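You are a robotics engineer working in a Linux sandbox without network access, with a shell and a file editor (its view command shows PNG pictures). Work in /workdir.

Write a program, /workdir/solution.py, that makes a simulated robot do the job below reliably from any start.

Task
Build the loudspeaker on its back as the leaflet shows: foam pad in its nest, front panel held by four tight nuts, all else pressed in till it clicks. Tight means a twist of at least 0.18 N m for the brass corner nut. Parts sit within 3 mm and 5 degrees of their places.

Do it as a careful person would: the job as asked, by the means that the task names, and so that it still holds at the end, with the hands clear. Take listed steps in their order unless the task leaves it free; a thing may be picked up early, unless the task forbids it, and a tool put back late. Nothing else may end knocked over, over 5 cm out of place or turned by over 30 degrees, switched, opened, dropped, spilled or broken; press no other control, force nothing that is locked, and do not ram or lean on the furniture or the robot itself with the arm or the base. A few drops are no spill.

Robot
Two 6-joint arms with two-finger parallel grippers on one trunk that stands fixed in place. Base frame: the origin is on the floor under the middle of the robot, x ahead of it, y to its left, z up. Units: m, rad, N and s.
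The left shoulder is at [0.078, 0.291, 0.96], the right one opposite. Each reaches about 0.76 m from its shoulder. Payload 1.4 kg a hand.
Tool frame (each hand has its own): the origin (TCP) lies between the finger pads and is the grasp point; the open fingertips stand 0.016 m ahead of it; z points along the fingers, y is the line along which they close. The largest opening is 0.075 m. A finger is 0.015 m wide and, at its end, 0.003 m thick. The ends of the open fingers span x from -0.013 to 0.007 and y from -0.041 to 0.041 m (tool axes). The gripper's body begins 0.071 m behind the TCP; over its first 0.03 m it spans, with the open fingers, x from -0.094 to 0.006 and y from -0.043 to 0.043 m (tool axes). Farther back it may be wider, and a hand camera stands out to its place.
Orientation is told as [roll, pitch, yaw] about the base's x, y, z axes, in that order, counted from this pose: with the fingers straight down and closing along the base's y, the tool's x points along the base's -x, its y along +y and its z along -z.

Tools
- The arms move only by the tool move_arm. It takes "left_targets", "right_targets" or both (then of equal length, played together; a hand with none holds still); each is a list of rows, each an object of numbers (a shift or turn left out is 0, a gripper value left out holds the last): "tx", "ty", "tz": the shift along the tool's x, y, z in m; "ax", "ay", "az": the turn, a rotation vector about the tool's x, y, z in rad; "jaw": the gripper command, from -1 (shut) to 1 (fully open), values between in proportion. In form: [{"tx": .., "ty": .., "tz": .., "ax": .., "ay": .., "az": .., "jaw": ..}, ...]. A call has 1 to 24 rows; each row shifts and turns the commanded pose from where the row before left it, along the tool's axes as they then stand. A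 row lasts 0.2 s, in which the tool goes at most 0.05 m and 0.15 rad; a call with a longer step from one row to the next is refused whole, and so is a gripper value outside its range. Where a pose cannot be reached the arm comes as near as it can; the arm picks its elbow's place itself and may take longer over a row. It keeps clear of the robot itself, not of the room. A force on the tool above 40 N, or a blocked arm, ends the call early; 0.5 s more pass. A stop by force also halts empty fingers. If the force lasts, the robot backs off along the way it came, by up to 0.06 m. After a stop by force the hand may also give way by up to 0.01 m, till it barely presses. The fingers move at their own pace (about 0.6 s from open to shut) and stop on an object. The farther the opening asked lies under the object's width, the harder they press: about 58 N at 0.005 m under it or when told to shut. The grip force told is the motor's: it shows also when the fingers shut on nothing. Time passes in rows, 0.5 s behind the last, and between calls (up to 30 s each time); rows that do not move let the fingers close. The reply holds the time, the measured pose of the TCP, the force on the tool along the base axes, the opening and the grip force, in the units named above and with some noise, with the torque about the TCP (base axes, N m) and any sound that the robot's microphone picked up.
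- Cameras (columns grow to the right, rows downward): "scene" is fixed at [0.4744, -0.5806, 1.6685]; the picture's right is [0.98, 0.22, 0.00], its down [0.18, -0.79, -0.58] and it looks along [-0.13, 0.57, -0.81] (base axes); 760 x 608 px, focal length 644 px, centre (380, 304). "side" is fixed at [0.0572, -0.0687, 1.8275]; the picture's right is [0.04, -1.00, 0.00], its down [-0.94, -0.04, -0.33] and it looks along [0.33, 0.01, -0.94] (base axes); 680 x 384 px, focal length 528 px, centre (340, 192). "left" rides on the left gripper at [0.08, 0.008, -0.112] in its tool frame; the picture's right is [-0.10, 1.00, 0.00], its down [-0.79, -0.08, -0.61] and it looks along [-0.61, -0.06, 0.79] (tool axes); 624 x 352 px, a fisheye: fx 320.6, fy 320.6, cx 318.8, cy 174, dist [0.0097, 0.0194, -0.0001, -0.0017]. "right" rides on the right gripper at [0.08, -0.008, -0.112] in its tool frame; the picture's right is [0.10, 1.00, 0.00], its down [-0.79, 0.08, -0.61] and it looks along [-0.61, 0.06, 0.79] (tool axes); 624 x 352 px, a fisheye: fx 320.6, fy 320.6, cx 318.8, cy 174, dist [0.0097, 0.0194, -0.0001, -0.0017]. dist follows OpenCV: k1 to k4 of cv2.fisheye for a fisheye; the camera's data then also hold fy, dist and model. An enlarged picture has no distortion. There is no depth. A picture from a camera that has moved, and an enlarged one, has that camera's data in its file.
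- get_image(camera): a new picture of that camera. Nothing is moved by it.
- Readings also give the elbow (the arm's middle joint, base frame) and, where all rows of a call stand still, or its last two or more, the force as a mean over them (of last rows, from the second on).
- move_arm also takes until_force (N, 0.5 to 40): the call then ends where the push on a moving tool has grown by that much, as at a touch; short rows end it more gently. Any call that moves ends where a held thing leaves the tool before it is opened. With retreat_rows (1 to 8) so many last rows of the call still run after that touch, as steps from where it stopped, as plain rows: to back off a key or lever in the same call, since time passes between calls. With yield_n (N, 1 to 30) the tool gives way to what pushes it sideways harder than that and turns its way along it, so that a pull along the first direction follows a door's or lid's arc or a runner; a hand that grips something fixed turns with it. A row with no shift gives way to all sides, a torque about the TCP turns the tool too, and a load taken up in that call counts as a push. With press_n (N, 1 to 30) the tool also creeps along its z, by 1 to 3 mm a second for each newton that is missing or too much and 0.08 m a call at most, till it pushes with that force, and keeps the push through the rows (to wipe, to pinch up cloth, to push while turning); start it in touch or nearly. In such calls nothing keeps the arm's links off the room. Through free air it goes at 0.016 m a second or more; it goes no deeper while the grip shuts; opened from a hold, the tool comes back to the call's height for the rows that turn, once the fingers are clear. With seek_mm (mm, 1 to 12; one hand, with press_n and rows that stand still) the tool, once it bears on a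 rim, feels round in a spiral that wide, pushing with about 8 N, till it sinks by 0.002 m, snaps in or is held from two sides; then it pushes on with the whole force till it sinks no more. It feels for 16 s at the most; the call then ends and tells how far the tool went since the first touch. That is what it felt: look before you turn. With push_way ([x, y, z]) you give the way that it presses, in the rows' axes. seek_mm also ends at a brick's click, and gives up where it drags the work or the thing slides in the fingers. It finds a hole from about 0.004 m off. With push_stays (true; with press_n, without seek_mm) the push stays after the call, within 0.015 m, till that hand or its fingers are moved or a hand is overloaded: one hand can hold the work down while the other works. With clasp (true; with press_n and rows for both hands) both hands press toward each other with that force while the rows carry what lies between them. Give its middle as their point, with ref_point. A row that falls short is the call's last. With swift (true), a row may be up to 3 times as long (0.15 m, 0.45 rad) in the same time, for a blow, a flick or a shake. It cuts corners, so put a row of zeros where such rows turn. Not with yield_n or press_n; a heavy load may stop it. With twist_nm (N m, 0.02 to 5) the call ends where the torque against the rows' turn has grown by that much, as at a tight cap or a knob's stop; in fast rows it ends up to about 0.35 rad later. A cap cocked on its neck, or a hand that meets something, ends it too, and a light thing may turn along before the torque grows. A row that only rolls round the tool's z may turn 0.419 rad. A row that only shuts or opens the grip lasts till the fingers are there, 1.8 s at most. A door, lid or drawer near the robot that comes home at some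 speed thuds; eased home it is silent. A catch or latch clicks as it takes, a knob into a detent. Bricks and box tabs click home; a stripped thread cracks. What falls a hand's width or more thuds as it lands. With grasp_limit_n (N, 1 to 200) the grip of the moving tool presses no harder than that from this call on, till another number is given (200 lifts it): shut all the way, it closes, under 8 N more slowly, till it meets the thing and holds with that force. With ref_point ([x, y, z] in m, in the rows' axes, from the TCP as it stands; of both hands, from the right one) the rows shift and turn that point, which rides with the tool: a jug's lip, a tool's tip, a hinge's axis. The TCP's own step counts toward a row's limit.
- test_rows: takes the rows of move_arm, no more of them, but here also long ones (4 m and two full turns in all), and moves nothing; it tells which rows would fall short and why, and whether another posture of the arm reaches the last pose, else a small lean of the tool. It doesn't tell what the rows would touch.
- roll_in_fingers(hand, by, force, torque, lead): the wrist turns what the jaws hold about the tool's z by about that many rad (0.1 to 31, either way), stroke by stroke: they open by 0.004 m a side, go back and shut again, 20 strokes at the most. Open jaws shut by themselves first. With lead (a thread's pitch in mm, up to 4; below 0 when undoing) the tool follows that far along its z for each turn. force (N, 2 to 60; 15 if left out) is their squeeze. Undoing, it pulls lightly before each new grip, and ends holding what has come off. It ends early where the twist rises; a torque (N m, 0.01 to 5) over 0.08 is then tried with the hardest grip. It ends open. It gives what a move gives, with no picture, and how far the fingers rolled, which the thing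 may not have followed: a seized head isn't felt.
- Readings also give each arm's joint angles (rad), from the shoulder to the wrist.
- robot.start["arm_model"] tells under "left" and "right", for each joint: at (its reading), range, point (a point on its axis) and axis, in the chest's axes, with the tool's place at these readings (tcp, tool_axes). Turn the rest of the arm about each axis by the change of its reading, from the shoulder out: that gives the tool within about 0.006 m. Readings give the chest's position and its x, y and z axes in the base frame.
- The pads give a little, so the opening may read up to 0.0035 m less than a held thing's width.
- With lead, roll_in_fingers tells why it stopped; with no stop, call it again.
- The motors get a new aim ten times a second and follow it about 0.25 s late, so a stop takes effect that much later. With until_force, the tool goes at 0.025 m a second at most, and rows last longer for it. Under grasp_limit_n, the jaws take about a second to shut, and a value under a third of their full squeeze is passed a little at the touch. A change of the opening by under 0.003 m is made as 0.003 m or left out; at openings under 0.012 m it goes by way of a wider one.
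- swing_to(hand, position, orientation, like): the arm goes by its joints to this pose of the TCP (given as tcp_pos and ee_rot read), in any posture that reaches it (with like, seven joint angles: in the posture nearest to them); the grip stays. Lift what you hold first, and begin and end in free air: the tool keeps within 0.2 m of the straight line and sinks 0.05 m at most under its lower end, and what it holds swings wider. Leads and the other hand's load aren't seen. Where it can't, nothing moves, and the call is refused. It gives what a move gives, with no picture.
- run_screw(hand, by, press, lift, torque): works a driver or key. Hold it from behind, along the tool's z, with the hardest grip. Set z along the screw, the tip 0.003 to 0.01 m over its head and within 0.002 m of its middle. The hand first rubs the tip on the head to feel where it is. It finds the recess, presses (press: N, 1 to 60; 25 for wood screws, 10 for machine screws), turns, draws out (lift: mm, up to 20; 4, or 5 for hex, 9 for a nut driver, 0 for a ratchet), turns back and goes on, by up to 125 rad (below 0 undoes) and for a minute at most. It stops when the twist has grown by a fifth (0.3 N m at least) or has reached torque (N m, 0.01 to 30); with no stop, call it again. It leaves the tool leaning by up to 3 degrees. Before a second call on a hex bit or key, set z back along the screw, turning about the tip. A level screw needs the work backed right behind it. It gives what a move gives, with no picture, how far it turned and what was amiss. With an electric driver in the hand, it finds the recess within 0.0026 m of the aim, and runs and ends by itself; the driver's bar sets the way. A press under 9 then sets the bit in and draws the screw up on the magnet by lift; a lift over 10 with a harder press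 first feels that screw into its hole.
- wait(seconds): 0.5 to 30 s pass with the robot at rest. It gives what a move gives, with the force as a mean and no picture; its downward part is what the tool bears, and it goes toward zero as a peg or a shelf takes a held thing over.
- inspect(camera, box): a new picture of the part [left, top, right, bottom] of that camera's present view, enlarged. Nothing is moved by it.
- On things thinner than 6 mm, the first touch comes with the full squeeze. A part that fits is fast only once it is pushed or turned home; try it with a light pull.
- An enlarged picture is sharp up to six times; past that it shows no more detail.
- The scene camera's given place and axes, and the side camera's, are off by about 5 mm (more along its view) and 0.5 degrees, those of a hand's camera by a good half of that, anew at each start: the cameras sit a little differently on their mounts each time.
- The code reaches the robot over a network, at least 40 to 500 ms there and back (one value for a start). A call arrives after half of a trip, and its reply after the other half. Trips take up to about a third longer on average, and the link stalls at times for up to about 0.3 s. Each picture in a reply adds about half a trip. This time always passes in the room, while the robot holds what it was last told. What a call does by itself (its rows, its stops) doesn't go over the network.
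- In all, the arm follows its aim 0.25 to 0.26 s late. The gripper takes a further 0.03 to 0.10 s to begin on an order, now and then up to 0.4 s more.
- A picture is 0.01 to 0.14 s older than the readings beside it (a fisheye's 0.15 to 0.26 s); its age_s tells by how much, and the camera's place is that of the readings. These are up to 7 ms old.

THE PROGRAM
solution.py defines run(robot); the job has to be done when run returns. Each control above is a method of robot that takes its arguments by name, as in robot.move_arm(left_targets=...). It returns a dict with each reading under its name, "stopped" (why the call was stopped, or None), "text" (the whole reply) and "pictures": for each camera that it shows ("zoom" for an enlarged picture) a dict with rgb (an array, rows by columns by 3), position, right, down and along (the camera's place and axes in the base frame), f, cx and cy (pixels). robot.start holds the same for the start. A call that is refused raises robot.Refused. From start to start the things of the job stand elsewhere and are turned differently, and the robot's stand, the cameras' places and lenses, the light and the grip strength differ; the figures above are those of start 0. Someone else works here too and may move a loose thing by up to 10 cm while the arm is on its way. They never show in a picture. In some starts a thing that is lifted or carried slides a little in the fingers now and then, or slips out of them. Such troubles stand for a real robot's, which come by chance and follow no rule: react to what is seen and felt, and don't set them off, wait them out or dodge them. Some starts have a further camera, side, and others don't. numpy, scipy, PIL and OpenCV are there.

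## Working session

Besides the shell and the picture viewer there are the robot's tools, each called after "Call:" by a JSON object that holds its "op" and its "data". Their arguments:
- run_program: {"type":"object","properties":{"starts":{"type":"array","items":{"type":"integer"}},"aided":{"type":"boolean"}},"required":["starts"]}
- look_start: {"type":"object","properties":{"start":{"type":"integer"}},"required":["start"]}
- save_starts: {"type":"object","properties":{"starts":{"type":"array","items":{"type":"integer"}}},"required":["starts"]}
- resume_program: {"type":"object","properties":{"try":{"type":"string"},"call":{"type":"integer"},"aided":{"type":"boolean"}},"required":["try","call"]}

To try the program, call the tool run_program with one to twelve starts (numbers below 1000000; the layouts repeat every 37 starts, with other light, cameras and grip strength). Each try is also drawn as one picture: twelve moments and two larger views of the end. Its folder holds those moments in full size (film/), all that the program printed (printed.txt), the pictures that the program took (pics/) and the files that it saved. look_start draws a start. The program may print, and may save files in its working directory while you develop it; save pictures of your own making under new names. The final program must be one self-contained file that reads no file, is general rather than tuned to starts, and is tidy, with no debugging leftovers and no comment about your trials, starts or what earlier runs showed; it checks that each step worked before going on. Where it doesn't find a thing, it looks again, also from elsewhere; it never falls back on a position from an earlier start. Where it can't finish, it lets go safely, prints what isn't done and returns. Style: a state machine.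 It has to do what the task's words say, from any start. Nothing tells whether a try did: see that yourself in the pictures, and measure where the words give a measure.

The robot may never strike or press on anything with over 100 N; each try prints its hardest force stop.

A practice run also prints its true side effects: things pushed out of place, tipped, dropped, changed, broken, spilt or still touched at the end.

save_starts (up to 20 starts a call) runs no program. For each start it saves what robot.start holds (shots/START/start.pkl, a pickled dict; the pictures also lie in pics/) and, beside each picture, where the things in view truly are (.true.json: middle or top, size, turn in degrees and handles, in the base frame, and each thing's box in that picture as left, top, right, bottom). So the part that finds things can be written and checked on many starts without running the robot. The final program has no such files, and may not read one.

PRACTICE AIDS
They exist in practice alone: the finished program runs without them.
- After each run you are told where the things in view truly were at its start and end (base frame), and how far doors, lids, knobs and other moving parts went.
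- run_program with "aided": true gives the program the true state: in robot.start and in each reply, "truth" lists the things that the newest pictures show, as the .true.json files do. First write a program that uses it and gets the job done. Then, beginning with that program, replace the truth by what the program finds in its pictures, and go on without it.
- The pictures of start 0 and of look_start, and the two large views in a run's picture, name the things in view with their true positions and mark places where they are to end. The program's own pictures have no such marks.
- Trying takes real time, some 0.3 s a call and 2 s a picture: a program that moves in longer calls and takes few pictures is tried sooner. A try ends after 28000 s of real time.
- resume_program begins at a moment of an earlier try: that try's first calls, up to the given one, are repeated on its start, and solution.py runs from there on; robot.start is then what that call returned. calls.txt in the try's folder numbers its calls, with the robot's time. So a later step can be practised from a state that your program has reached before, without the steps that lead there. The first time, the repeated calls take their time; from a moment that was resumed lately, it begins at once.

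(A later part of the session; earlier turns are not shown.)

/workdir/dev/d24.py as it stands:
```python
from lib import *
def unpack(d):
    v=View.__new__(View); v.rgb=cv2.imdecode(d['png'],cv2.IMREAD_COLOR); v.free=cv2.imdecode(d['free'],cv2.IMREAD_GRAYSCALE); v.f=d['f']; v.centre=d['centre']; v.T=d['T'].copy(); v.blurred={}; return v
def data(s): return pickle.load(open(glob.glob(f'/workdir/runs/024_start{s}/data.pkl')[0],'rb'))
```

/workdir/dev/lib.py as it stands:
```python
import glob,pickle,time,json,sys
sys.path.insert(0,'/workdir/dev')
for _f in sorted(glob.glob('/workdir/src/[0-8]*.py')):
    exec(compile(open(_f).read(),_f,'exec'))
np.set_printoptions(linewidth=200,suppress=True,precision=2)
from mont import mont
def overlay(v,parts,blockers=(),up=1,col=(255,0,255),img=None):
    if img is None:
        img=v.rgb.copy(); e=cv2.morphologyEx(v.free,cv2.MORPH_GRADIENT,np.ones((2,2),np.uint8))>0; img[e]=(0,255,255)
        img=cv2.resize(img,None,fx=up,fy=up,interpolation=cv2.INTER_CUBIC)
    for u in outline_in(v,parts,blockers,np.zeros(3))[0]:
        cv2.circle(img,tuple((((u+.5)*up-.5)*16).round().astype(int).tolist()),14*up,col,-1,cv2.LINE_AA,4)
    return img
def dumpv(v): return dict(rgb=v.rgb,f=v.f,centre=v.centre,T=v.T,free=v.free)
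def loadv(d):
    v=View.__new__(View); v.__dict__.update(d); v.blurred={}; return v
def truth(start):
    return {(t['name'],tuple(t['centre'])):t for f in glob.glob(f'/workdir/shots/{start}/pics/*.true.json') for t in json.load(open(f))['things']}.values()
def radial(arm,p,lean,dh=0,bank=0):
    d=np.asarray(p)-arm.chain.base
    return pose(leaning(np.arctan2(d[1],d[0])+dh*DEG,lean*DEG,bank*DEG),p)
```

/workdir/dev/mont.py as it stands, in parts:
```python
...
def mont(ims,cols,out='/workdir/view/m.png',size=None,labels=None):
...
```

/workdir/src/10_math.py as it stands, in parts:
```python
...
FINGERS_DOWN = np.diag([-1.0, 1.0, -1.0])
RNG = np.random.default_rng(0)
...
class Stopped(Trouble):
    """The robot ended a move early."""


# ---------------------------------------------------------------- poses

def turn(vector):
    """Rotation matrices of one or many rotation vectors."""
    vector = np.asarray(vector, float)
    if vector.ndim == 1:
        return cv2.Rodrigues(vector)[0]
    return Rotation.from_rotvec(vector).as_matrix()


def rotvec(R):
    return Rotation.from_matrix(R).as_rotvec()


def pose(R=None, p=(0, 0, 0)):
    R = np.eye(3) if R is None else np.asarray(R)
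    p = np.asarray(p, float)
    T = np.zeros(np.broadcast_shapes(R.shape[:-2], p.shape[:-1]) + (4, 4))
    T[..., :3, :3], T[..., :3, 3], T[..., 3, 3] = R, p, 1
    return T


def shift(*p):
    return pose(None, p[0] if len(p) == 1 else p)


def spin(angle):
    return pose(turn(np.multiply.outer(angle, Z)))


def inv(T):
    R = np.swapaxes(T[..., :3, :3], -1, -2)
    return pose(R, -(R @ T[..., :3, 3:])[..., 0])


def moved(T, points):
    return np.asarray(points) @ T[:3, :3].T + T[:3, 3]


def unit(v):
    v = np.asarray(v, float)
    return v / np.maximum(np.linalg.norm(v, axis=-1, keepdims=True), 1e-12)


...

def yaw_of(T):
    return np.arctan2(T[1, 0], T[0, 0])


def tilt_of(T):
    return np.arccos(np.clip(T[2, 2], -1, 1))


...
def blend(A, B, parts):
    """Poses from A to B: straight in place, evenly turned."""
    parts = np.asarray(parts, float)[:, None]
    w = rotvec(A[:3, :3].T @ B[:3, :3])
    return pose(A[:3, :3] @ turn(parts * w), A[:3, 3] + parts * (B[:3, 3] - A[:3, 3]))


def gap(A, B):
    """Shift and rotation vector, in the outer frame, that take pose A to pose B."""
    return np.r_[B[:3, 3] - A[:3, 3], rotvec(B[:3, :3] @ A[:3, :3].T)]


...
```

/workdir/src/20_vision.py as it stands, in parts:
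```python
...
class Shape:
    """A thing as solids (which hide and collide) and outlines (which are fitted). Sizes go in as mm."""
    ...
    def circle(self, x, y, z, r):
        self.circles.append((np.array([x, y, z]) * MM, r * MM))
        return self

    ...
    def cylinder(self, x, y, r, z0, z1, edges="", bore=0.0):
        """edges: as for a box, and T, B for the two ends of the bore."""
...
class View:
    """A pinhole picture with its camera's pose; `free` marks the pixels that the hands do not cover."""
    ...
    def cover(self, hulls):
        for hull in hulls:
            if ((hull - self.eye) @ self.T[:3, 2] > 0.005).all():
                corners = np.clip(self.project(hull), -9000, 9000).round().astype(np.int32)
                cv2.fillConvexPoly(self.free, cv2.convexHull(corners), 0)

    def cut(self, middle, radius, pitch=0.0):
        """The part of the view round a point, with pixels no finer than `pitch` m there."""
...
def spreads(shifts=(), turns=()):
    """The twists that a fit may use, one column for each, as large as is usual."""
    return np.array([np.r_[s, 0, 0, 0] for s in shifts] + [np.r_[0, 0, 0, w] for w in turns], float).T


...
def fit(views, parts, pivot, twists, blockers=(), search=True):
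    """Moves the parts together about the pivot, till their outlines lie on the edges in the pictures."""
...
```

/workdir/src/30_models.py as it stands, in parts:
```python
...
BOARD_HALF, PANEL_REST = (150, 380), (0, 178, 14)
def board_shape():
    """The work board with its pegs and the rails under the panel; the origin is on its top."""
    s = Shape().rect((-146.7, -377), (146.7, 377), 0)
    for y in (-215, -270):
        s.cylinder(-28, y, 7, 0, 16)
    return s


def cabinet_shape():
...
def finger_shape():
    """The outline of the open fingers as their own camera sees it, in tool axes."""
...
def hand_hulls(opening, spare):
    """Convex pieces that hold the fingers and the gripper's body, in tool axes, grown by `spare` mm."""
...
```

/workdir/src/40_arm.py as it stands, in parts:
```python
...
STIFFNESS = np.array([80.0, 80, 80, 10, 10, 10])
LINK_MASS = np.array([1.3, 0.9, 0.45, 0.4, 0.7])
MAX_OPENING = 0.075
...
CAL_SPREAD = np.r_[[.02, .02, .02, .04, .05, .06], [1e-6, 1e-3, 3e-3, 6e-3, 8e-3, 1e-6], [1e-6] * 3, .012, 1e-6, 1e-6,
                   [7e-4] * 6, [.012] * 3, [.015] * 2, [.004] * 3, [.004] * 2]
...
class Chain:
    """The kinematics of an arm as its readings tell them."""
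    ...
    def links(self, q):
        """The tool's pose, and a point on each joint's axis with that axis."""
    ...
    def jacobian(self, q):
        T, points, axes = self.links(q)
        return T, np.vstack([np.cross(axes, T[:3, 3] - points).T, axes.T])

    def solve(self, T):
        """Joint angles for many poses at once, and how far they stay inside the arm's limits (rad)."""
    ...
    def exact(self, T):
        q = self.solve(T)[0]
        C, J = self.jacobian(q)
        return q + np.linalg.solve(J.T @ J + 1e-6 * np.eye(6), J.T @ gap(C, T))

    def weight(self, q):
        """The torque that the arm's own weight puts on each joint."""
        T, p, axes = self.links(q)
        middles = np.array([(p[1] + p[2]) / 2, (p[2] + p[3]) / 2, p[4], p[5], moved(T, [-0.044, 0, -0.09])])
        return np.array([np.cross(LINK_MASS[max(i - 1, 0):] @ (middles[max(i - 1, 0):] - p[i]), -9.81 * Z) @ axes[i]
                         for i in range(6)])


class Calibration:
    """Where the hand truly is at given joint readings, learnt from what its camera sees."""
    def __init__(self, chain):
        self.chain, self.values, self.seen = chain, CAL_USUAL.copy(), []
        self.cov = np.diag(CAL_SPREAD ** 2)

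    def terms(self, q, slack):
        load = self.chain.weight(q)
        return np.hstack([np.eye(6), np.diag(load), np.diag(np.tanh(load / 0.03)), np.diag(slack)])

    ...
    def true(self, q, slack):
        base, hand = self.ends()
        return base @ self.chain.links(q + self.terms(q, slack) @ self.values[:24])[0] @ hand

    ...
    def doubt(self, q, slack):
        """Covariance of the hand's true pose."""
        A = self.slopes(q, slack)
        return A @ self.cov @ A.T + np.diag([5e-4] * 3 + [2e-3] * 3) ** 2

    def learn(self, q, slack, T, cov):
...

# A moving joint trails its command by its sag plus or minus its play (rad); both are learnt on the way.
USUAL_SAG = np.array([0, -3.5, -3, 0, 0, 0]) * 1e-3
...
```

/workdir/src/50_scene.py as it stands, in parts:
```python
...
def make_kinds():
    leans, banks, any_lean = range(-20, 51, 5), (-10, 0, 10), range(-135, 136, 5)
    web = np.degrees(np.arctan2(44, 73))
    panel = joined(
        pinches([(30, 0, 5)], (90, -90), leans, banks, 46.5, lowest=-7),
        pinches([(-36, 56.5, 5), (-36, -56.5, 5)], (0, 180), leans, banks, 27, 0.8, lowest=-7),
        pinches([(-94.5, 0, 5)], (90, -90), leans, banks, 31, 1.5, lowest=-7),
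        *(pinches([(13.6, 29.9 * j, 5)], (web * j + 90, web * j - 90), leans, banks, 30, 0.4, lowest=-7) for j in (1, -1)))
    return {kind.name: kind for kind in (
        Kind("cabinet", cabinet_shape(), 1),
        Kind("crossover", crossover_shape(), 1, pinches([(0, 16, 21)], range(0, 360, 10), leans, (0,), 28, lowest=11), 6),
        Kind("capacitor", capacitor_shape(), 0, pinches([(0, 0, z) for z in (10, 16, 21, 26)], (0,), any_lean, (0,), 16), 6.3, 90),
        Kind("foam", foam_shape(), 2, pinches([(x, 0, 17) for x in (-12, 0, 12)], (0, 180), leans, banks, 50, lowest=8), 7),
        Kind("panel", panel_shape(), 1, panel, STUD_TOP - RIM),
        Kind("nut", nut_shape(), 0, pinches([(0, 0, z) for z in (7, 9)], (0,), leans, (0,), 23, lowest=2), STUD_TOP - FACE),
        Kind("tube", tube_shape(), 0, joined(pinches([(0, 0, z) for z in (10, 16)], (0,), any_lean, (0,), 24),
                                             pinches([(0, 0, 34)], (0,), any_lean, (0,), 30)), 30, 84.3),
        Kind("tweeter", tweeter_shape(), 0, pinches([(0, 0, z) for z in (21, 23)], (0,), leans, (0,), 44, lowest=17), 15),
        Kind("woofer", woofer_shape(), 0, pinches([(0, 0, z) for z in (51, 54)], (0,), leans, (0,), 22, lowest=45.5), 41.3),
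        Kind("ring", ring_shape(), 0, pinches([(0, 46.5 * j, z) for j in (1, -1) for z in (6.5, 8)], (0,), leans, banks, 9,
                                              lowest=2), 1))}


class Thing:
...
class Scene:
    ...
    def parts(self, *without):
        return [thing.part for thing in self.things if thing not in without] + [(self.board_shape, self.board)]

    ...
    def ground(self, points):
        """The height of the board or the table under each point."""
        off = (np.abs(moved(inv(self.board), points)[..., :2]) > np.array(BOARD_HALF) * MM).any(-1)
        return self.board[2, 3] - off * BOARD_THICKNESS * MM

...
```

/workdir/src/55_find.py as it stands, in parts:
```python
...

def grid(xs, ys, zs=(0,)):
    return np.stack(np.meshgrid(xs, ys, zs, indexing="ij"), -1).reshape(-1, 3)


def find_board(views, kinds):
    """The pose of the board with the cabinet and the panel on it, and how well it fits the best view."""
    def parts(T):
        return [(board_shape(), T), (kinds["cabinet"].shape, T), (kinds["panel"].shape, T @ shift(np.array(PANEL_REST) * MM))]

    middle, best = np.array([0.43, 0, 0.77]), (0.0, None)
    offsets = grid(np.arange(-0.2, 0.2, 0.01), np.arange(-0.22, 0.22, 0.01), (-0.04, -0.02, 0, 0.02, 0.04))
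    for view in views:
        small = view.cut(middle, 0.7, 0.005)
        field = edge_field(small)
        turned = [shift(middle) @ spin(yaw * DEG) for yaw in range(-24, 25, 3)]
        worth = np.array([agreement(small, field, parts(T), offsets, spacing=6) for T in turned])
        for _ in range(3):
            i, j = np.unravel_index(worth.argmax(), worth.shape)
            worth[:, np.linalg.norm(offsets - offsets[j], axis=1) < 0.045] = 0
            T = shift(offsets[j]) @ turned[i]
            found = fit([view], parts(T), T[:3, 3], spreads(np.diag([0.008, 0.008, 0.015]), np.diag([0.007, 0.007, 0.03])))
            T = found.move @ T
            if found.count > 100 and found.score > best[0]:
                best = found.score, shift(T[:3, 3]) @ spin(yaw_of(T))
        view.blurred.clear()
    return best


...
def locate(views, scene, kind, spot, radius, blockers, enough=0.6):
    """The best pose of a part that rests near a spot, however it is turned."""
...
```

View /workdir/view/a.jpg

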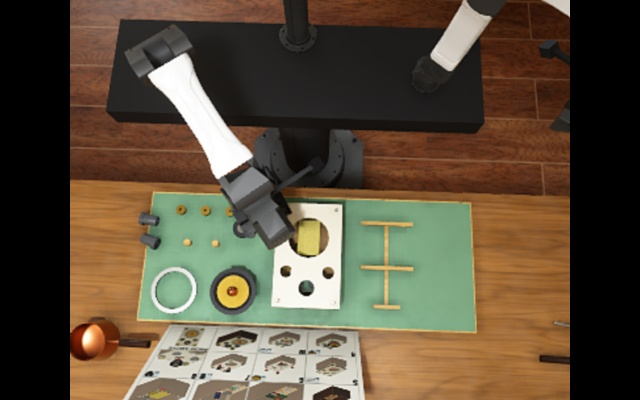

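```bash
cd /workdir
python3 - <<'EOF'
import re
p='/workdir/src/40_arm.py'; s=open(p).read()
s=s.replace('''    def weight(self, q):
        """The torque that the arm's own weight puts on each joint."""
        T, p, axes = self.links(q)
        middles = np.array([(p[1] + p[2]) / 2, (p[2] + p[3]) / 2, p[4], p[5], moved(T, [-0.044, 0, -0.09])])
        return np.array([np.cross(LINK_MASS[max(i - 1, 0):] @ (middles[max(i - 1, 0):] - p[i]), -9.81 * Z) @ axes[i]
                         for i in range(6)])
''','''    def weight(self, q, load):
        """The torque that the arm's own weight and a load (N) put on each joint."""
        T, p, axes = self.links(q)
        middles = np.array([(p[1] + p[2]) / 2, (p[2] + p[3]) / 2, p[4], p[5], moved(T, [-0.044, 0, -0.09]), T[:3, 3]])
        weights = np.r_[9.81 * LINK_MASS, load]
        levers = np.array([weights[max(i - 1, 0):] @ (middles[max(i - 1, 0):] - p[i]) for i in range(6)])
        return levers[:, 0] * axes[:, 1] - levers[:, 1] * axes[:, 0]
''')
s=s.replace("        self.cov = np.diag(CAL_SPREAD ** 2)\n\n    def terms(self, q, slack):\n        load = self.chain.weight(q)\n        return np.hstack([np.eye(6), np.diag(load), np.diag(np.tanh(load / 0.03)), np.diag(slack)])",
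"        self.cov, self.load = np.diag(CAL_SPREAD ** 2), 0.0\n\n    def terms(self, q, slack):\n        torque = self.chain.weight(q, self.load)\n        return np.hstack([np.eye(6), np.diag(torque), np.diag(np.tanh(torque / 0.03)), np.diag(slack)])")
a=s.index("# A moving joint trails")
s=s[:a]+'''class Link:
    """Calls the robot's controls and counts the clicks that its microphone picks up."""

    def __init__(self, robot):
        self.robot, self.start, self.clicks = robot, robot.start, 0

    def __call__(self, control, **arguments):
        try:
            reply = getattr(self.robot, control)(**arguments)
        except self.robot.Refused as refusal:
            raise Stopped(str(refusal)) from None
        self.clicks += any(line.startswith("heard") and ("snap" in line or "click" in line)
                           for line in reply["text"].splitlines())
        return reply


# A moving joint trails its command by its sag plus or minus its play (rad); both are learnt on the way.
USUAL_SAG = np.array([0, -3.5, -3, 0, 0, 0]) * 1e-3
USUAL_PLAY = np.array([7.5, 25, 14, 16, 12.5, 13]) * 1e-3
WRIST_LAG = np.array([0, 0, 0, 0.45, 0.45, 0.45])
LIFT, FINE_JOINTS = 1, [1, 3, 4, 5]
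STILL = np.zeros(6)
ZOOMS = {"wide": 210, "normal": 160, "close": 100}


def jaw(opening):
    return float(np.clip(2 * opening / MAX_OPENING - 1, -1, 1))


class Arm:
    """Moves one arm by its joints, allowing for their friction, and takes pictures with its camera."""

    def __init__(self, link, side):
        self.link, self.side = link, side
        self.chain = Chain(link.start, side)
        self.calibration = Calibration(self.chain)
        self.q = None
        self.read(link.start)
        self.aim, self.way, self.adrift = self.q.copy(), STILL, True
        self.sag, self.play_width = USUAL_SAG.copy(), USUAL_PLAY.copy()
        picture = link.start["pictures"][side]
        self.camera = inv(self.reading) @ View(picture).T
        self.lens = picture["f"], picture["cx"], picture["cy"], np.array(picture["rgb"].shape[1::-1])
        self.grip_frame, self.finger_doubt, self.barred = np.eye(4), 6.0, []

    def read(self, reply):
        side = self.side
        self.reading = pose(Rotation.from_euler("xyz", reply[f"{side}_ee_rot"]).as_matrix() @ FINGERS_DOWN,
                            reply[f"{side}_tcp_pos"])
        before, self.q = self.q, self.chain.exact(self.reading)
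        if before is not None:
            pulled = self.aim - self.q - self.lead(STILL)
            self.way = np.where((np.abs(self.q - before) > 0.002) | (np.abs(pulled) > 0.7 * self.play_width),
                                np.sign(pulled), self.way)
        self.force, self.torque = np.array(reply[f"{side}_force"]), np.array(reply[f"{side}_ft_torque"])
        self.opening = reply[f"{side}_gripper_width"]

    @property
    def T(self):
        """Where the hand truly is."""
        return self.calibration.true(self.q, self.way) @ self.grip_frame

    @property
    def eye(self):
        """The camera's place in the hand's axes."""
        return (inv(self.grip_frame) @ self.camera)[:3, 3]

    def hulls(self):
        """Boxes round the arm's links."""
        joints = np.vstack([self.chain.links(self.q)[1][1:], moved(self.T, self.eye)])
        cube = 0.05 * grid((-1, 1), (-1, 1), (-1, 1))
        return [np.vstack([a + cube, b + cube]) for a, b in zip(joints, joints[1:])]

    def joints(self, T, way=STILL):
        return self.calibration.joints(T @ inv(self.grip_frame), way)

    def rates(self, point):
        """How a point of the hand (tool axes) shifts and turns with each joint."""
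        T, J = self.chain.jacobian(self.q)
        return np.vstack([J[:3] + np.cross(J[3:].T, T[:3, :3] @ point).T, J[3:]])

    def bearing(self, force, point=np.zeros(3)):
        """How far the commands must lead the joints for the hand to push with this force at this point."""
        return self.rates(point)[:3].T @ force / STIFFNESS

    def lead(self, way):
        return self.sag + way * self.play_width + self.bearing(self.calibration.load * Z)

    def rows(self, aims, pace):
        """Rows for move_arm along straight lines in joint space, each with the aim that it ends at."""
        rows = []
        for last, aim in zip([self.aim] + aims, aims):
            count, size = 1, np.inf
            while size > pace:
                path = np.linspace(last, aim, count + 1)
                poses = np.array([self.chain.links(q)[0] for q in path])
                steps = inv(poses[:-1]) @ poses[1:]
                shifts, turns = steps[:, :3, 3], rotvec(steps[:, :3, :3])
                size = max(np.linalg.norm(shifts, axis=1).max() / 0.048, np.linalg.norm(turns, axis=1).max() / 0.145,
                           np.abs(aim - last).max() / count / 0.17)
                count = max(count + 1, int(count * size / pace))
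            rows += [(q, dict(zip(("tx", "ty", "tz", "ax", "ay", "az"), values)))
                     for q, values in zip(path[1:], np.c_[shifts, turns].tolist())]
        return rows

    def send(self, rows, **options):
        for first in range(0, len(rows), 24):
            batch = rows[first:first + 24]
            reply = self.link("move_arm", **{f"{self.side}_targets": [row for _, row in batch]}, **options)
            self.aim = batch[-1][0]
            self.read(reply)
            if reply["stopped"] or "out of reach" in reply["text"]:
                self.aim, self.adrift = self.q + self.lead(STILL), True
                raise Stopped(reply["stopped"]) if reply["stopped"] else OutOfReach("a pose is out of the arm's reach")

    def play(self, aims, rest=0, pace=1.0, opening=None, **options):
        """Commands the joints through the aims, then rests for some rows."""
        rows = self.rows(list(aims) + [aims[-1]] * rest, pace)
        if opening is not None:
            rows[0][1]["jaw"] = jaw(opening)
        self.send(rows, **options)

    def anchor(self):
        """Sets the command anew after a stop, in free air."""
        T = self.chain.links(self.aim)[0]
        angles = Rotation.from_matrix(T[:3, :3] @ FINGERS_DOWN).as_euler("xyz")
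        self.read(self.link("swing_to", hand=self.side, position=T[:3, 3].tolist(), orientation=angles.tolist()))
        self.adrift = False

    def follow(self, path, rest=2, pace=1.0, free=True, **options):
        """Takes the joints along a path, each command leading its joint by what friction holds back."""
        aims, way, run = [], STILL, STILL
        for last, q in zip([self.q] + list(path), path):
            step = q - last
            now = np.where(np.abs(step) > 0.0008, np.sign(step), way)
            run, way = np.abs(step) + run * (now == way), now
            if not aims:
                aims.append(last + self.lead(0.8 * way))
            aims.append(q + self.lead(way))
        self.play(aims, rest, pace, **options)
        if free and rest >= 2 and not self.adrift:
            miss = np.where(run > 0.012, np.clip(path[-1] - self.q, -0.015, 0.015), 0)
            self.sag = self.sag + 0.25 * miss + 0.05 * (USUAL_SAG - self.sag)
            self.play_width = np.clip(self.play_width + 0.12 * way * miss, 0.5 * USUAL_PLAY, 2 * USUAL_PLAY)

    def glide(self, T, **options):
        """Takes the hand to T on a straight line."""
        far = gap(self.T, T)
        count = int(max(np.linalg.norm(far[:3]) / 0.016, np.linalg.norm(far[3:]) / 0.08)) + 1
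        way = np.sign(self.joints(T) - self.q)
        self.follow([self.joints(P, way) for P in blend(self.T, T, np.arange(1, count + 1) / count)], **options)

    def sweep(self, poses, push=0.0):
        """Rows that take the hand briskly through the poses, pushing down with so many newtons."""
        path = np.array([self.joints(T) for T in poses])
        speeds = np.gradient(path, axis=0)
        ways = np.tanh(speeds / np.abs(speeds).max() / 0.015)
        speeds[[0, -1]] *= [[0.5], [0]]
        return self.rows([q + self.lead(way) + WRIST_LAG * speed + self.bearing(-Z * push)
                          for q, way, speed in zip(path, ways, speeds)], 2.5)

    def fine_step(self, point, move, angle):
        """The turns of the shoulder's lift and the wrist that shift a point of the hand and turn it about the upright."""
        rates, step = self.rates(point), np.zeros(6)
        if angle is None:
            step[FINE_JOINTS[:3]] = np.linalg.solve(rates[:3, FINE_JOINTS[:3]], move)
        else:
            step[FINE_JOINTS] = np.linalg.solve(rates[[0, 1, 2, 5]][:, FINE_JOINTS], np.r_[move, angle])
        return step, np.abs(step) * (np.linalg.norm(rates[:3], axis=0) + 0.1 * np.abs(rates[5]))

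    def trim(self, point, goal, within, R=None, tries=6):
        """Brings a point of the hand (tool axes) to the goal and, if R is given, the hand to that heading."""
        extra, last = STILL, STILL
        for _ in range(tries):
            miss, angle = goal - moved(self.T, point), None if R is None else rotvec(R @ self.T[:3, :3].T)[2]
            if np.linalg.norm(miss[:2]) < within and abs(miss[2]) < 2 * within and abs(angle or 0) < 8 * within:
                return
            step, effect = self.fine_step(point, miss, angle)
            step *= effect > np.array([0, 1.5, 0, 0.5, 0.5, 0.5]) * within
            extra = np.where(step * last > 0, extra + 0.7 * step, 0)
            aim = self.q + step + extra + self.lead(np.sign(step))
            self.play([(aim + self.q + self.lead(np.sign(step) * 0.5)) / 2, aim], rest=2)
            last = step

    def lower(self, point, depth):
        """Lowers the hand by the shoulder alone, which leaves the wrist at rest."""
        step = np.zeros(6)
        step[LIFT] = -depth / self.rates(point)[2, LIFT]
        self.follow([self.q + step], pace=0.1, free=False)

    def rub(self, point, move, angle, force):
        """Slides a point of the hand sideways while it bears down with a light force."""
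        step = self.fine_step(point, move, angle)[0]
        step[LIFT] = 0
        way = np.sign(step)
        way[LIFT] = -np.sign(self.rates(point)[2, LIFT])
        base, drag = self.q + self.lead(way) + self.bearing(-Z * force, point), self.bearing(0.4 * force * unit(move), point)
        self.play([base + drag / 2 - 0.3 * np.sign(step) * self.play_width, base + drag + step / 2, base + drag + step], rest=1)

    def push(self, point, force):
        """Pushes straight down at a point of the hand."""
        ahead = self.bearing(-Z * force, point)
        aim = self.q + ahead + self.lead(np.sign(ahead) * (np.abs(ahead) > 0.004))
        self.play([(self.aim + aim) / 2, aim], rest=1)

    def relax(self):
        self.play([self.q + self.lead(STILL)], rest=1, pace=0.3)

    def set_opening(self, opening, **options):
        self.play([self.aim], opening=opening, **options)

    def look(self, zoom="normal", at=None):
        """A picture from the hand's camera, centred on a point if one is given."""
        f, cx, cy, size = self.lens
        hand, middle = self.calibration.true(self.q, self.way), np.array([cx, cy])
        if at is not None:
            c = moved(inv(hand @ self.camera), at)
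            middle = middle + f * unit(c[:2]) * np.arctan2(np.linalg.norm(c[:2]), c[2])
        half = np.array([ZOOMS[zoom], 60])
        middle = np.clip(middle, half, size - half)
        box = np.r_[middle - half, middle + half].round().astype(int).tolist()
        view = View(self.link("inspect", camera=self.side, box=box)["pictures"]["zoom"])
        view.T = hand @ inv(self.reading) @ view.T
        view.cover([moved(self.T, hull) for hull in hand_hulls(self.opening, self.finger_doubt)])
        return view

    def learn_from(self, view, landmarks):
        """Corrects the calibration, and the view's pose, by things whose places are known."""
        hand = self.calibration.true(self.q, self.way)
        twists = np.linalg.cholesky(self.calibration.doubt(self.q, self.way))
        found = fit_hard([view], landmarks, hand[:3, 3], twists)
        view.blurred.clear()
        if found.score < 0.6 or found.count < 50:
            return False
        self.calibration.learn(self.q, self.way, inv(found.move) @ hand, np.linalg.inv(found.information + np.eye(6)))
        view.T = inv(found.move) @ view.T
        return True

    def find_fingers(self, views):
        """Learns where the open fingers are from views whose poses are given in the hand's axes."""
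        found = fit_hard(views, [(finger_shape(), np.eye(4))], np.zeros(3), spreads(np.eye(3) * 0.004, np.eye(3) * 0.003))
        if found.score > 0.5:
            self.grip_frame, self.finger_doubt = found.move, 1.5
        return found.score > 0.5
'''
open(p,'w').write(s)

p='/workdir/src/10_math.py'; s=open(p).read()
s=s.replace('''    """The robot ended a move early."""
''','''    """The robot ended a move early."""


class OutOfReach(Stopped):
    """The arm could not take a pose."""
''')
s=s.replace('''def yaw_of(T):''','''def grid(xs, ys, zs=(0,)):
    return np.stack(np.meshgrid(xs, ys, zs, indexing="ij"), -1).reshape(-1, 3)


def yaw_of(T):''')
open(p,'w').write(s)

p='/workdir/src/55_find.py'; s=open(p).read()
a=s.index("def grid("); b=s.index("def find_board"); s=s[:a]+s[b:]
open(p,'w').write(s)

p='/workdir/src/20_vision.py'; s=open(p).read()
s+='''

def fit_hard(views, parts, pivot, twists, blockers=(), enough=0.68, tries=14):
    """As fit, but begins anew from other places till the outlines lie well."""
    best = fit(views, parts, pivot, twists, blockers)
    for attempt in range(tries):
        if best.score > enough:
            break
        twist = twists @ RNG.normal(size=twists.shape[1])
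        start = pose(turn(twist[3:]), pivot + twist[:3]) @ shift(-pivot) if attempt % 3 else best.move
        found = fit(views, [(shape, start @ T) for shape, T in parts], pivot, twists, blockers)
        if found.score > best.score and found.count > best.count / 2:
            best = found._replace(move=found.move @ start)
    return best
'''
open(p,'w').write(s)

p='/workdir/src/30_models.py'; s=open(p).read()
s=s.replace('''        s.cylinder(-28, y, 7, 0, 16)
''','''        s.cylinder(-28, y, 7, 0, 16)
    for x, half in ((-82, 62), (16, 62), (102, 32)):
        s.box((x - 5, PANEL_REST[1] - half, 0), (x + 5, PANEL_REST[1] + half, PANEL_REST[2]))
''')
open(p,'w').write(s)
EOF
cat > dev/c3.py <<'EOF'
from d24 import *
K=make_kinds(); res=[]
for s in range(12):
    D=data(s); W=D['W']; marks=[(K['cabinet'].shape,W),(board_shape(),W),(K['panel'].shape,W@shift(0,.178,.014))]; st=pickle.load(open(f'/workdir/shots/{s}/start.pkl','rb'))
    for side in('right','left'):
        d=[d for d in D['views'] if d['tag']=='cal' and d['side']==side][0]; C=Calibration(Chain(st,side)); tw=np.linalg.cholesky(C.doubt(d['q'],d['way'])); hand=C.true(d['q'],d['way']); out=[]
        v=unpack(d); T0=v.T
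        if s==7 and side=='right': v.T=d['raw']; f=fit_hard([v],marks,hand[:3,3],tw); T0=inv(f.move)@v.T; out.append('raw %.2f'%f.score)
        for k in range(4):
            x=tw@RNG.normal(size=6)*1.2; v.T=pose(turn(x[3:]),hand[:3,3]+x[:3])@shift(-hand[:3,3])@T0; t=time.time()
            f=fit_hard([v],marks,hand[:3,3],tw); out.append('%.2f(%.0f,%.1fs)'%(f.score,np.linalg.norm((inv(f.move)@v.T-T0)[:3,3])*1000,time.time()-t))
        print(s,side,*out)
EOF
cd dev; export OMP_NUM_THREADS=1 OPENBLAS_NUM_THREADS=1; python3 c3.py
```

```text
0 right 0.84(0,0.0s) 0.84(0,0.0s) 0.84(0,0.0s) 0.84(0,0.0s)
0 left 0.78(0,0.1s) 0.78(0,0.0s) 0.78(0,0.0s) 0.78(0,0.0s)
1 right 0.83(0,0.1s) 0.83(0,0.1s) 0.83(0,0.0s) 0.83(0,0.1s)
1 left 0.86(0,0.2s) 0.86(0,0.1s) 0.86(0,0.1s) 0.85(0,0.0s)
2 right 0.85(0,0.1s) 0.85(0,0.1s) 0.85(0,0.0s) 0.17(68,0.6s)
2 left 0.79(0,0.0s) 0.79(0,0.0s) 0.79(0,0.1s) 0.79(0,0.0s)
3 right 0.73(0,0.0s) 0.73(0,0.1s) 0.73(0,0.1s) 0.73(0,0.0s)
3 left 0.74(0,0.0s) 0.74(0,0.1s) 0.74(0,0.1s) 0.74(0,0.0s)
4 right 0.74(0,0.1s) 0.74(0,0.1s) 0.74(0,0.1s) 0.74(0,0.1s)
4 left 0.77(0,0.0s) 0.14(47,0.6s) 0.77(0,0.0s) 0.77(0,0.0s)
5 right 0.75(0,0.0s) 0.73(0,0.0s) 0.75(0,0.2s) 0.75(0,0.0s)
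5 left 0.77(0,0.0s) 0.77(0,0.1s) 0.77(0,0.0s) 0.77(0,0.2s)
6 right 0.84(0,0.0s) 0.84(0,0.1s) 0.84(0,0.1s) 0.84(0,0.0s)
6 left 0.86(0,0.0s) 0.86(0,0.0s) 0.79(0,0.6s) 0.86(0,0.0s)
7 right raw 0.75 0.75(0,0.0s) 0.75(0,0.0s) 0.75(0,0.0s) 0.75(0,0.0s)
7 left 0.83(0,0.0s) 0.83(0,0.0s) 0.83(0,0.0s) 0.83(0,0.0s)
8 right 0.84(0,0.2s) 0.84(0,0.1s) 0.84(0,0.1s) 0.84(0,0.1s)
8 left 0.79(0,0.1s) 0.79(0,0.0s) 0.80(0,0.0s) 0.79(0,0.0s)
9 right 0.84(0,0.0s) 0.84(0,0.0s) 0.84(0,0.4s) 0.84(0,0.4s)
9 left 0.77(0,0.0s) 0.77(0,0.0s) 0.77(0,0.0s) 0.77(0,0.0s)
10 right 0.74(0,0.1s) 0.74(0,0.0s) 0.74(0,0.0s) 0.74(0,0.1s)
10 left 0.83(0,0.0s) 0.83(0,0.1s) 0.83(0,0.3s) 0.83(0,0.1s)
11 right 0.76(0,0.0s) 0.76(0,0.2s) 0.76(0,0.0s) 0.76(0,0.1s)
11 left 0.86(0,0.0s) 0.86(0,0.0s) 0.86(0,0.0s) 0.86(0,0.1s)
```

```bash
cd /workdir/dev && sed -i 's/enough=0.68, tries=14/enough=0.68, tries=45/' ../src/20_vision.py && cat > c4.py <<'EOF'
from d24 import *
K=make_kinds(); import collections; R=collections.defaultdict(list); ims=[];lab=[]
for s in range(12):
    D=data(s); W=D['W']; S=Scene(K,W); S.things=[Thing(K[n],T) for n,T in D['things']]
    for d in D['views']:
        if d['tag']!='close' or d['name']=='panel': continue
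        t=S.things[d['index']]; v=unpack(d); k=t.kind; t0=time.time()
        T,sc=locate([v],S,k,t.middle*[1,1,0]+[.003,-.003,S.ground(t.middle)],.012,S.parts(t)); dt=time.time()-t0
        tr=[x for x in d['truth'] if x['name'].endswith({'foam':'pad','crossover':'board'}.get(k.name,k.name)) and 'work' not in x['name']]
        if T is None: R[k.name].append('none'); continue
        m=moved(T,k.middle); e=min([x['centre']-m for x in tr],key=np.linalg.norm)*1000 if tr else np.ones(3)*99
        other=locate([v],S,k,t.middle*[1,1,0]+[.035,.03,S.ground(t.middle)],.012,S.parts(t))[1] if s<6 else 0
        R[k.name].append('%d:%.2f/%.2f(%.0f,%.0f)t%.0f'%(s,sc,other,np.linalg.norm(e[:2]),e[2],np.degrees(tilt_of(T))))
        if sc<.55 or np.linalg.norm(e)>4: u=v.cut(m,k.size+.012); ims.append(cv2.resize(overlay(u,[(k.shape,T)],S.parts(t)),(200,200))); lab.append('%d %s %.2f'%(s,k.name,sc))
    
for k,x in R.items(): print(k,*x)
mont(ims,9,out='/workdir/view/a.jpg',labels=lab)
EOF
export OMP_NUM_THREADS=1 OPENBLAS_NUM_THREADS=1; time python3 c4.py
```

```text
foam 0:0.67/0.27(2,1)t2 1:0.67/0.29(5,1)t1 2:0.71/0.47(2,2)t2 3:0.64/0.24(2,3)t3 4:0.67/0.29(1,2)t3 5:0.63/0.36(1,0)t0 6:0.68/0.00(1,2)t3 7:0.64/0.00(1,1)t1 8:0.70/0.00(3,2)t3 9:0.64/0.00(2,1)t3 10:0.66/0.00(3,2)t2 11:0.65/0.00(3,-0)t0
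crossover 0:0.63/0.26(3,0)t0 1:0.64/0.25(3,-1)t0 2:0.60/0.22(2,1)t0 3:0.49/0.23(2,-0)t0 4:0.67/0.09(1,-0)t1 5:0.51/0.22(1,-0)t0 6:0.50/0.00(2,-0)t1 7:0.45/0.00(2,-1)t0 8:0.23/0.00(89,1)t8 9:0.55/0.00(2,0)t1 10:0.70/0.00(1,-0)t0 11:0.57/0.00(3,-1)t0
capacitor 0:0.70/0.31(2,1)t90 0:0.62/0.17(3,0)t90 1:0.64/0.51(2,2)t92 1:0.77/0.00(2,3)t90 2:0.26/0.26(102,-8)t38 2:0.22/0.27(110,-8)t38 3:0.70/0.30(1,0)t90 3:0.60/0.27(2,3)t94 4:0.22/0.28(18,-9)t38 5:0.75/0.12(1,0)t90 5:0.60/0.14(2,1)t90 7:0.53/0.00(1,1)t90 7:0.77/0.00(1,0)t90 8:0.69/0.00(1,0)t90 9:0.79/0.00(2,0)t90 9:0.57/0.00(2,0)t90 10:0.68/0.00(1,1)t90 10:0.53/0.00(3,2)t87 11:0.59/0.00(0,1)t87 11:0.66/0.00(1,1)t90
tube 0:0.05/0.25(16,-9)t18 0:0.60/0.53(0,-1)t85 1:0.52/0.09(3,-1)t86 1:0.55/0.23(3,-0)t85 2:0.62/0.22(3,1)t91 2:0.59/0.51(2,-0)t86 3:0.54/0.19(1,-1)t85 3:0.60/0.26(1,-0)t86 4:0.53/0.83(2,1)t83 4:0.62/0.19(0,-0)t86 5:0.26/0.89(6,-9)t39 5:0.59/0.18(2,1)t84 6:0.60/0.00(0,0)t84 6:0.50/0.00(2,0)t88 7:0.50/0.00(42,-17)t46 7:0.61/0.00(14,5)t83 8:0.60/0.00(1,1)t88 8:0.50/0.00(1,0)t87 9:0.54/0.00(2,-0)t86 9:0.48/0.00(3,-1)t87 10:0.44/0.00(3,0)t0 10:0.49/0.00(3,0)t108 11:0.51/0.00(2,2)t87 11:0.60/0.00(2,1)t85
nut 0:0.43/0.38(1,-0)t0 0:0.38/0.19(4,-2)t1 1:0.46/0.22(1,-0)t0 1:0.54/0.00(1,-0)t0 2:0.61/0.00(2,-0)t0 2:0.44/0.01(4,-0)t0 3:0.41/0.14(0,-0)t0 3:0.51/0.13(2,-0)t0 4:0.63/0.00(2,-0)t0 4:0.59/0.00(2,-0)t0 5:0.40/0.63(0,-0)t0 5:0.45/0.12(2,-0)t0 6:0.56/0.00(1,-0)t0 6:0.61/0.00(1,-0)t0 7:0.61/0.00(11,-0)t3 7:0.46/0.00(14,-1)t5 8:0.45/0.00(1,-0)t0 8:0.54/0.00(1,-0)t0 9:0.51/0.00(1,0)t0 9:0.40/0.00(3,-0)t0 10:0.53/0.00(2,0)t0 10:0.60/0.00(3,-0)t0 11:0.38/0.00(1,0)t0 11:0.61/0.00(3,0)t0
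woofer 0:0.91/0.10(3,-1)t0 1:0.87/0.10(2,-1)t0 2:0.77/0.33(1,-0)t0 3:0.83/0.09(0,1)t0 4:0.82/0.09(0,0)t0 5:0.84/0.10(2,1)t0 6:0.92/0.00(2,-1)t0 7:0.84/0.00(10,9)t3 8:0.84/0.00(2,-0)t0 9:0.82/0.00(1,1)t0 10:0.75/0.00(1,-0)t0 11:0.75/0.00(2,3)t0
ring 0:0.89/0.60(2,-0)t0 1:0.76/0.13(2,-1)t0 2:0.75/0.14(3,-1)t0 3:0.73/0.55(85,-33)t41 4:0.87/0.65(2,-0)t0 5:0.88/0.58(1,1)t0 6:0.89/0.00(1,-0)t0 7:0.72/0.00(10,11)t3 8:0.85/0.00(1,-0)t0 9:0.80/0.00(3,-0)t0 10:0.78/0.00(3,-1)t0 11:0.77/0.00(2,3)t0
tweeter 0:0.59/0.17(2,1)t0 1:0.57/0.04(2,2)t4 2:0.57/0.04(2,1)t4 3:0.61/0.23(1,1)t2 4:0.60/0.19(2,2)t2 5:0.53/0.13(1,3)t4 6:0.51/0.00(1,2)t4 7:0.53/0.00(10,5)t7 8:0.60/0.00(2,1)t4 9:0.58/0.00(3,1)t3 10:0.75/0.00(2,3)t2 11:0.63/0.00(3,3)t2
real	0m33.601s
user	0m33.456s
sys	0m0.132s
```

View /workdir/view/a.jpg

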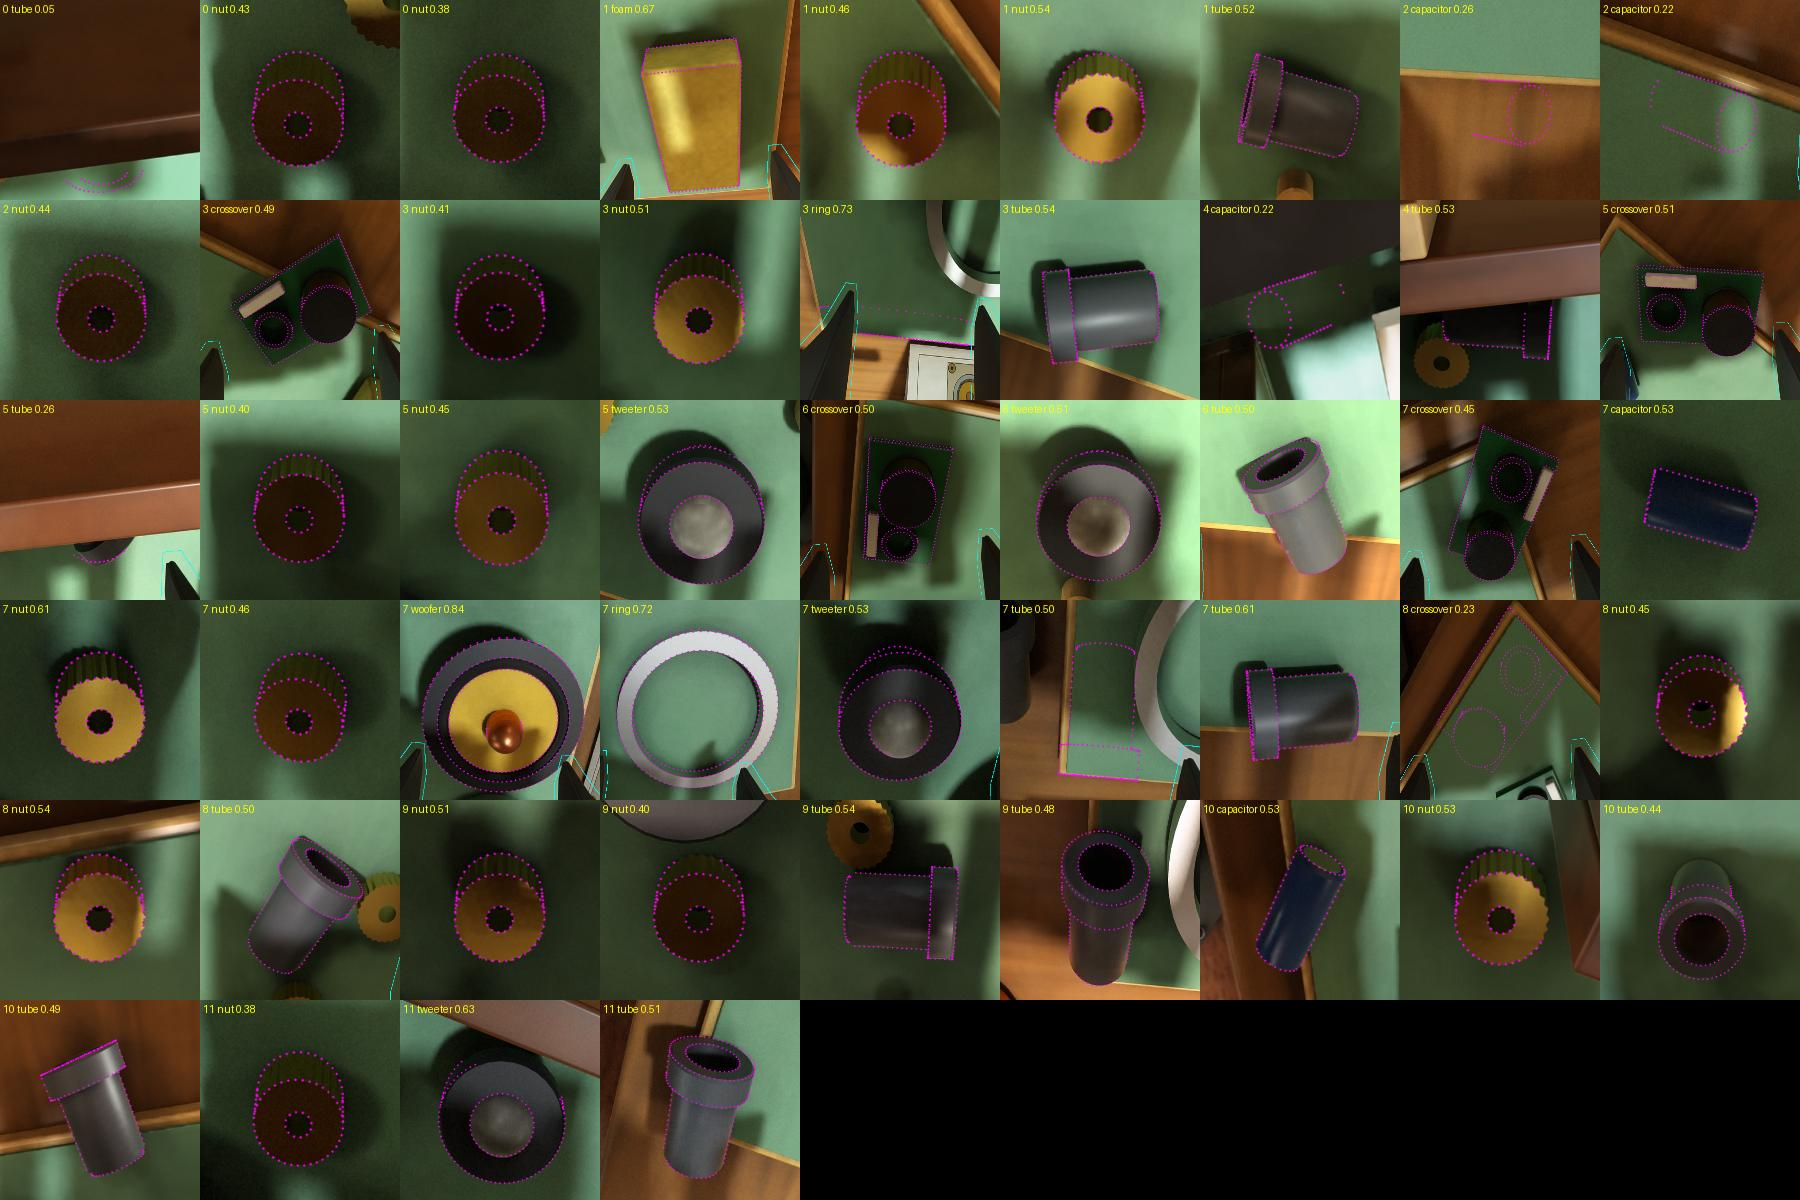

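```bash
cd /workdir/dev && cat > m1.py <<'EOF'
from d24 import *
K=make_kinds(); name=sys.argv[1]
M=dict(tweeter=(lambda p:Shape().cylinder(0,0,p[0],0,p[1],'sb').cylinder(0,0,p[2],p[1],p[3],'tsb').circle(0,0,p[5],p[4]),[15.8,15,22,25,11.2,25]),
 foam=(lambda p:Shape().box((-p[0],-p[1],p[3]),(p[0],p[1],p[2]),'tsb'),[39.8,24.6,25.8,0]),
 nut=(lambda p:Shape().cylinder(0,0,p[0],p[3],p[1],'tsbT',p[2]),[11.2,11,3.3,0]),
 ring=(lambda p:Shape().cylinder(0,0,p[0],0,p[1],'tbTB',p[2]),[51,9,42]))
mk,p=M[name]; p=np.array(p,float); k=K[name]; cases=[]
for s in range(12):
    if s==7: continue
    D=data(s); W=D['W']; S=Scene(K,W); S.things=[Thing(K[n],T) for n,T in D['things']]
    for t in S.all(name):
        V=[unpack(d) for d in D['views'] if (d['tag']=='close' and d['index']==S.things.index(t))]
        if not V: continue
        v=V[0].cut(t.middle,k.size+.015); T,sc=locate([v],S,k,t.middle*[1,1,0]+[0,0,.7705],.006,S.parts(t))
        if sc>.35 and tilt_of(T)<.12: cases.append((v,shift(T[0,3],T[1,3],.7705)@spin(yaw_of(T))))
def cost(p,detail=False):
    sh=mk(p); out=[]
    for v,T in cases:
        f=fit([v],[(sh,T)],T[:3,3],spreads(np.diag([.002,.002,.0007]),np.diag([.006,.006,.03])),search=False); out.append((f.score,(f.move@T-T)[2,3]*1000))
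        if detail:
            g=fit([v],[(sh,f.move@T)],T[:3,3],spreads(np.diag([.002,.002,.004]),np.diag([.15,.15,.03])),search=False); out[-1]+=(g.score,(g.move@f.move@T-T)[2,3]*1000,np.degrees(tilt_of(g.move@f.move@T)))
    o=np.array(out); return o.mean(0) if detail else o[:,0].mean()-.02*o[:,1].mean()**2
print(name,len(cases),p,cost(p,True)); best=cost(p)
for step in (.8,.4,.4,.2,.2):
    for i in range(len(p)):
        for d in (1,-1):
            while True:
                q=p.copy(); q[i]+=d*step; c=cost(q)
                if c>best+.002: best,p=c,q
                else: break
print(name,p,cost(p,True))
EOF
export OMP_NUM_THREADS=1 OPENBLAS_NUM_THREADS=1; (python3 m1.py tweeter; python3 m1.py ring) & (python3 m1.py foam; python3 m1.py nut); wait; python3 -c "
from d24 import *
for t in truth(2): print(t['name'],t['size'],t['centre'][2])"
```

```text
foam 11 [39.8 24.6 25.8  0. ] [ 0.58 -0.5   0.69 -1.02  2.29]
foam [40.2 25.  24.2  2. ] [ 0.68 -0.06  0.7  -0.15  0.81]
tweeter 11 [15.8 15.  22.  25.  11.2 25. ] [ 0.52 -1.14  0.57 -1.48  2.02]
tweeter [15.  16.2 22.  24.2 11.  25.4] [ 0.69 -0.28  0.7  -0.48  0.41]
ring 10 [51.  9. 42.] [0.82 0.05 0.83 0.08 0.32]
ring [51.2  8.8 42. ] [ 0.83 -0.07  0.84 -0.06  0.31]
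nut 22 [11.2 11.   3.3  0. ] [0.5  0.16 0.52 0.75 0.94]
nut [11.2 11.   3.3  0. ] [0.5  0.16 0.52 0.75 0.94]
yellow foam pad [0.05, 0.08, 0.026] 0.784
cream front panel [0.14, 0.22, 0.009] 0.789
green crossover board [0.07, 0.044, 0.028] 0.785
blue capacitor [0.016, 0.016, 0.032] 0.779
brass corner nut [0.023, 0.023, 0.011] 0.776
brass corner nut [0.023, 0.023, 0.011] 0.776
brass corner nut [0.023, 0.023, 0.011] 0.776
brass corner nut [0.023, 0.023, 0.011] 0.776
woofer [0.1, 0.1, 0.065] 0.803
silver trim ring [0.102, 0.102, 0.009] 0.775
tweeter [0.044, 0.044, 0.031] 0.786
grey port tube [0.03, 0.03, 0.039] 0.783
grey port tube [0.03, 0.03, 0.039] 0.785
speaker cabinet [0.14, 0.22, 0.105] 0.823
speaker work board [0.76, 0.3, 0.026] 0.773
```

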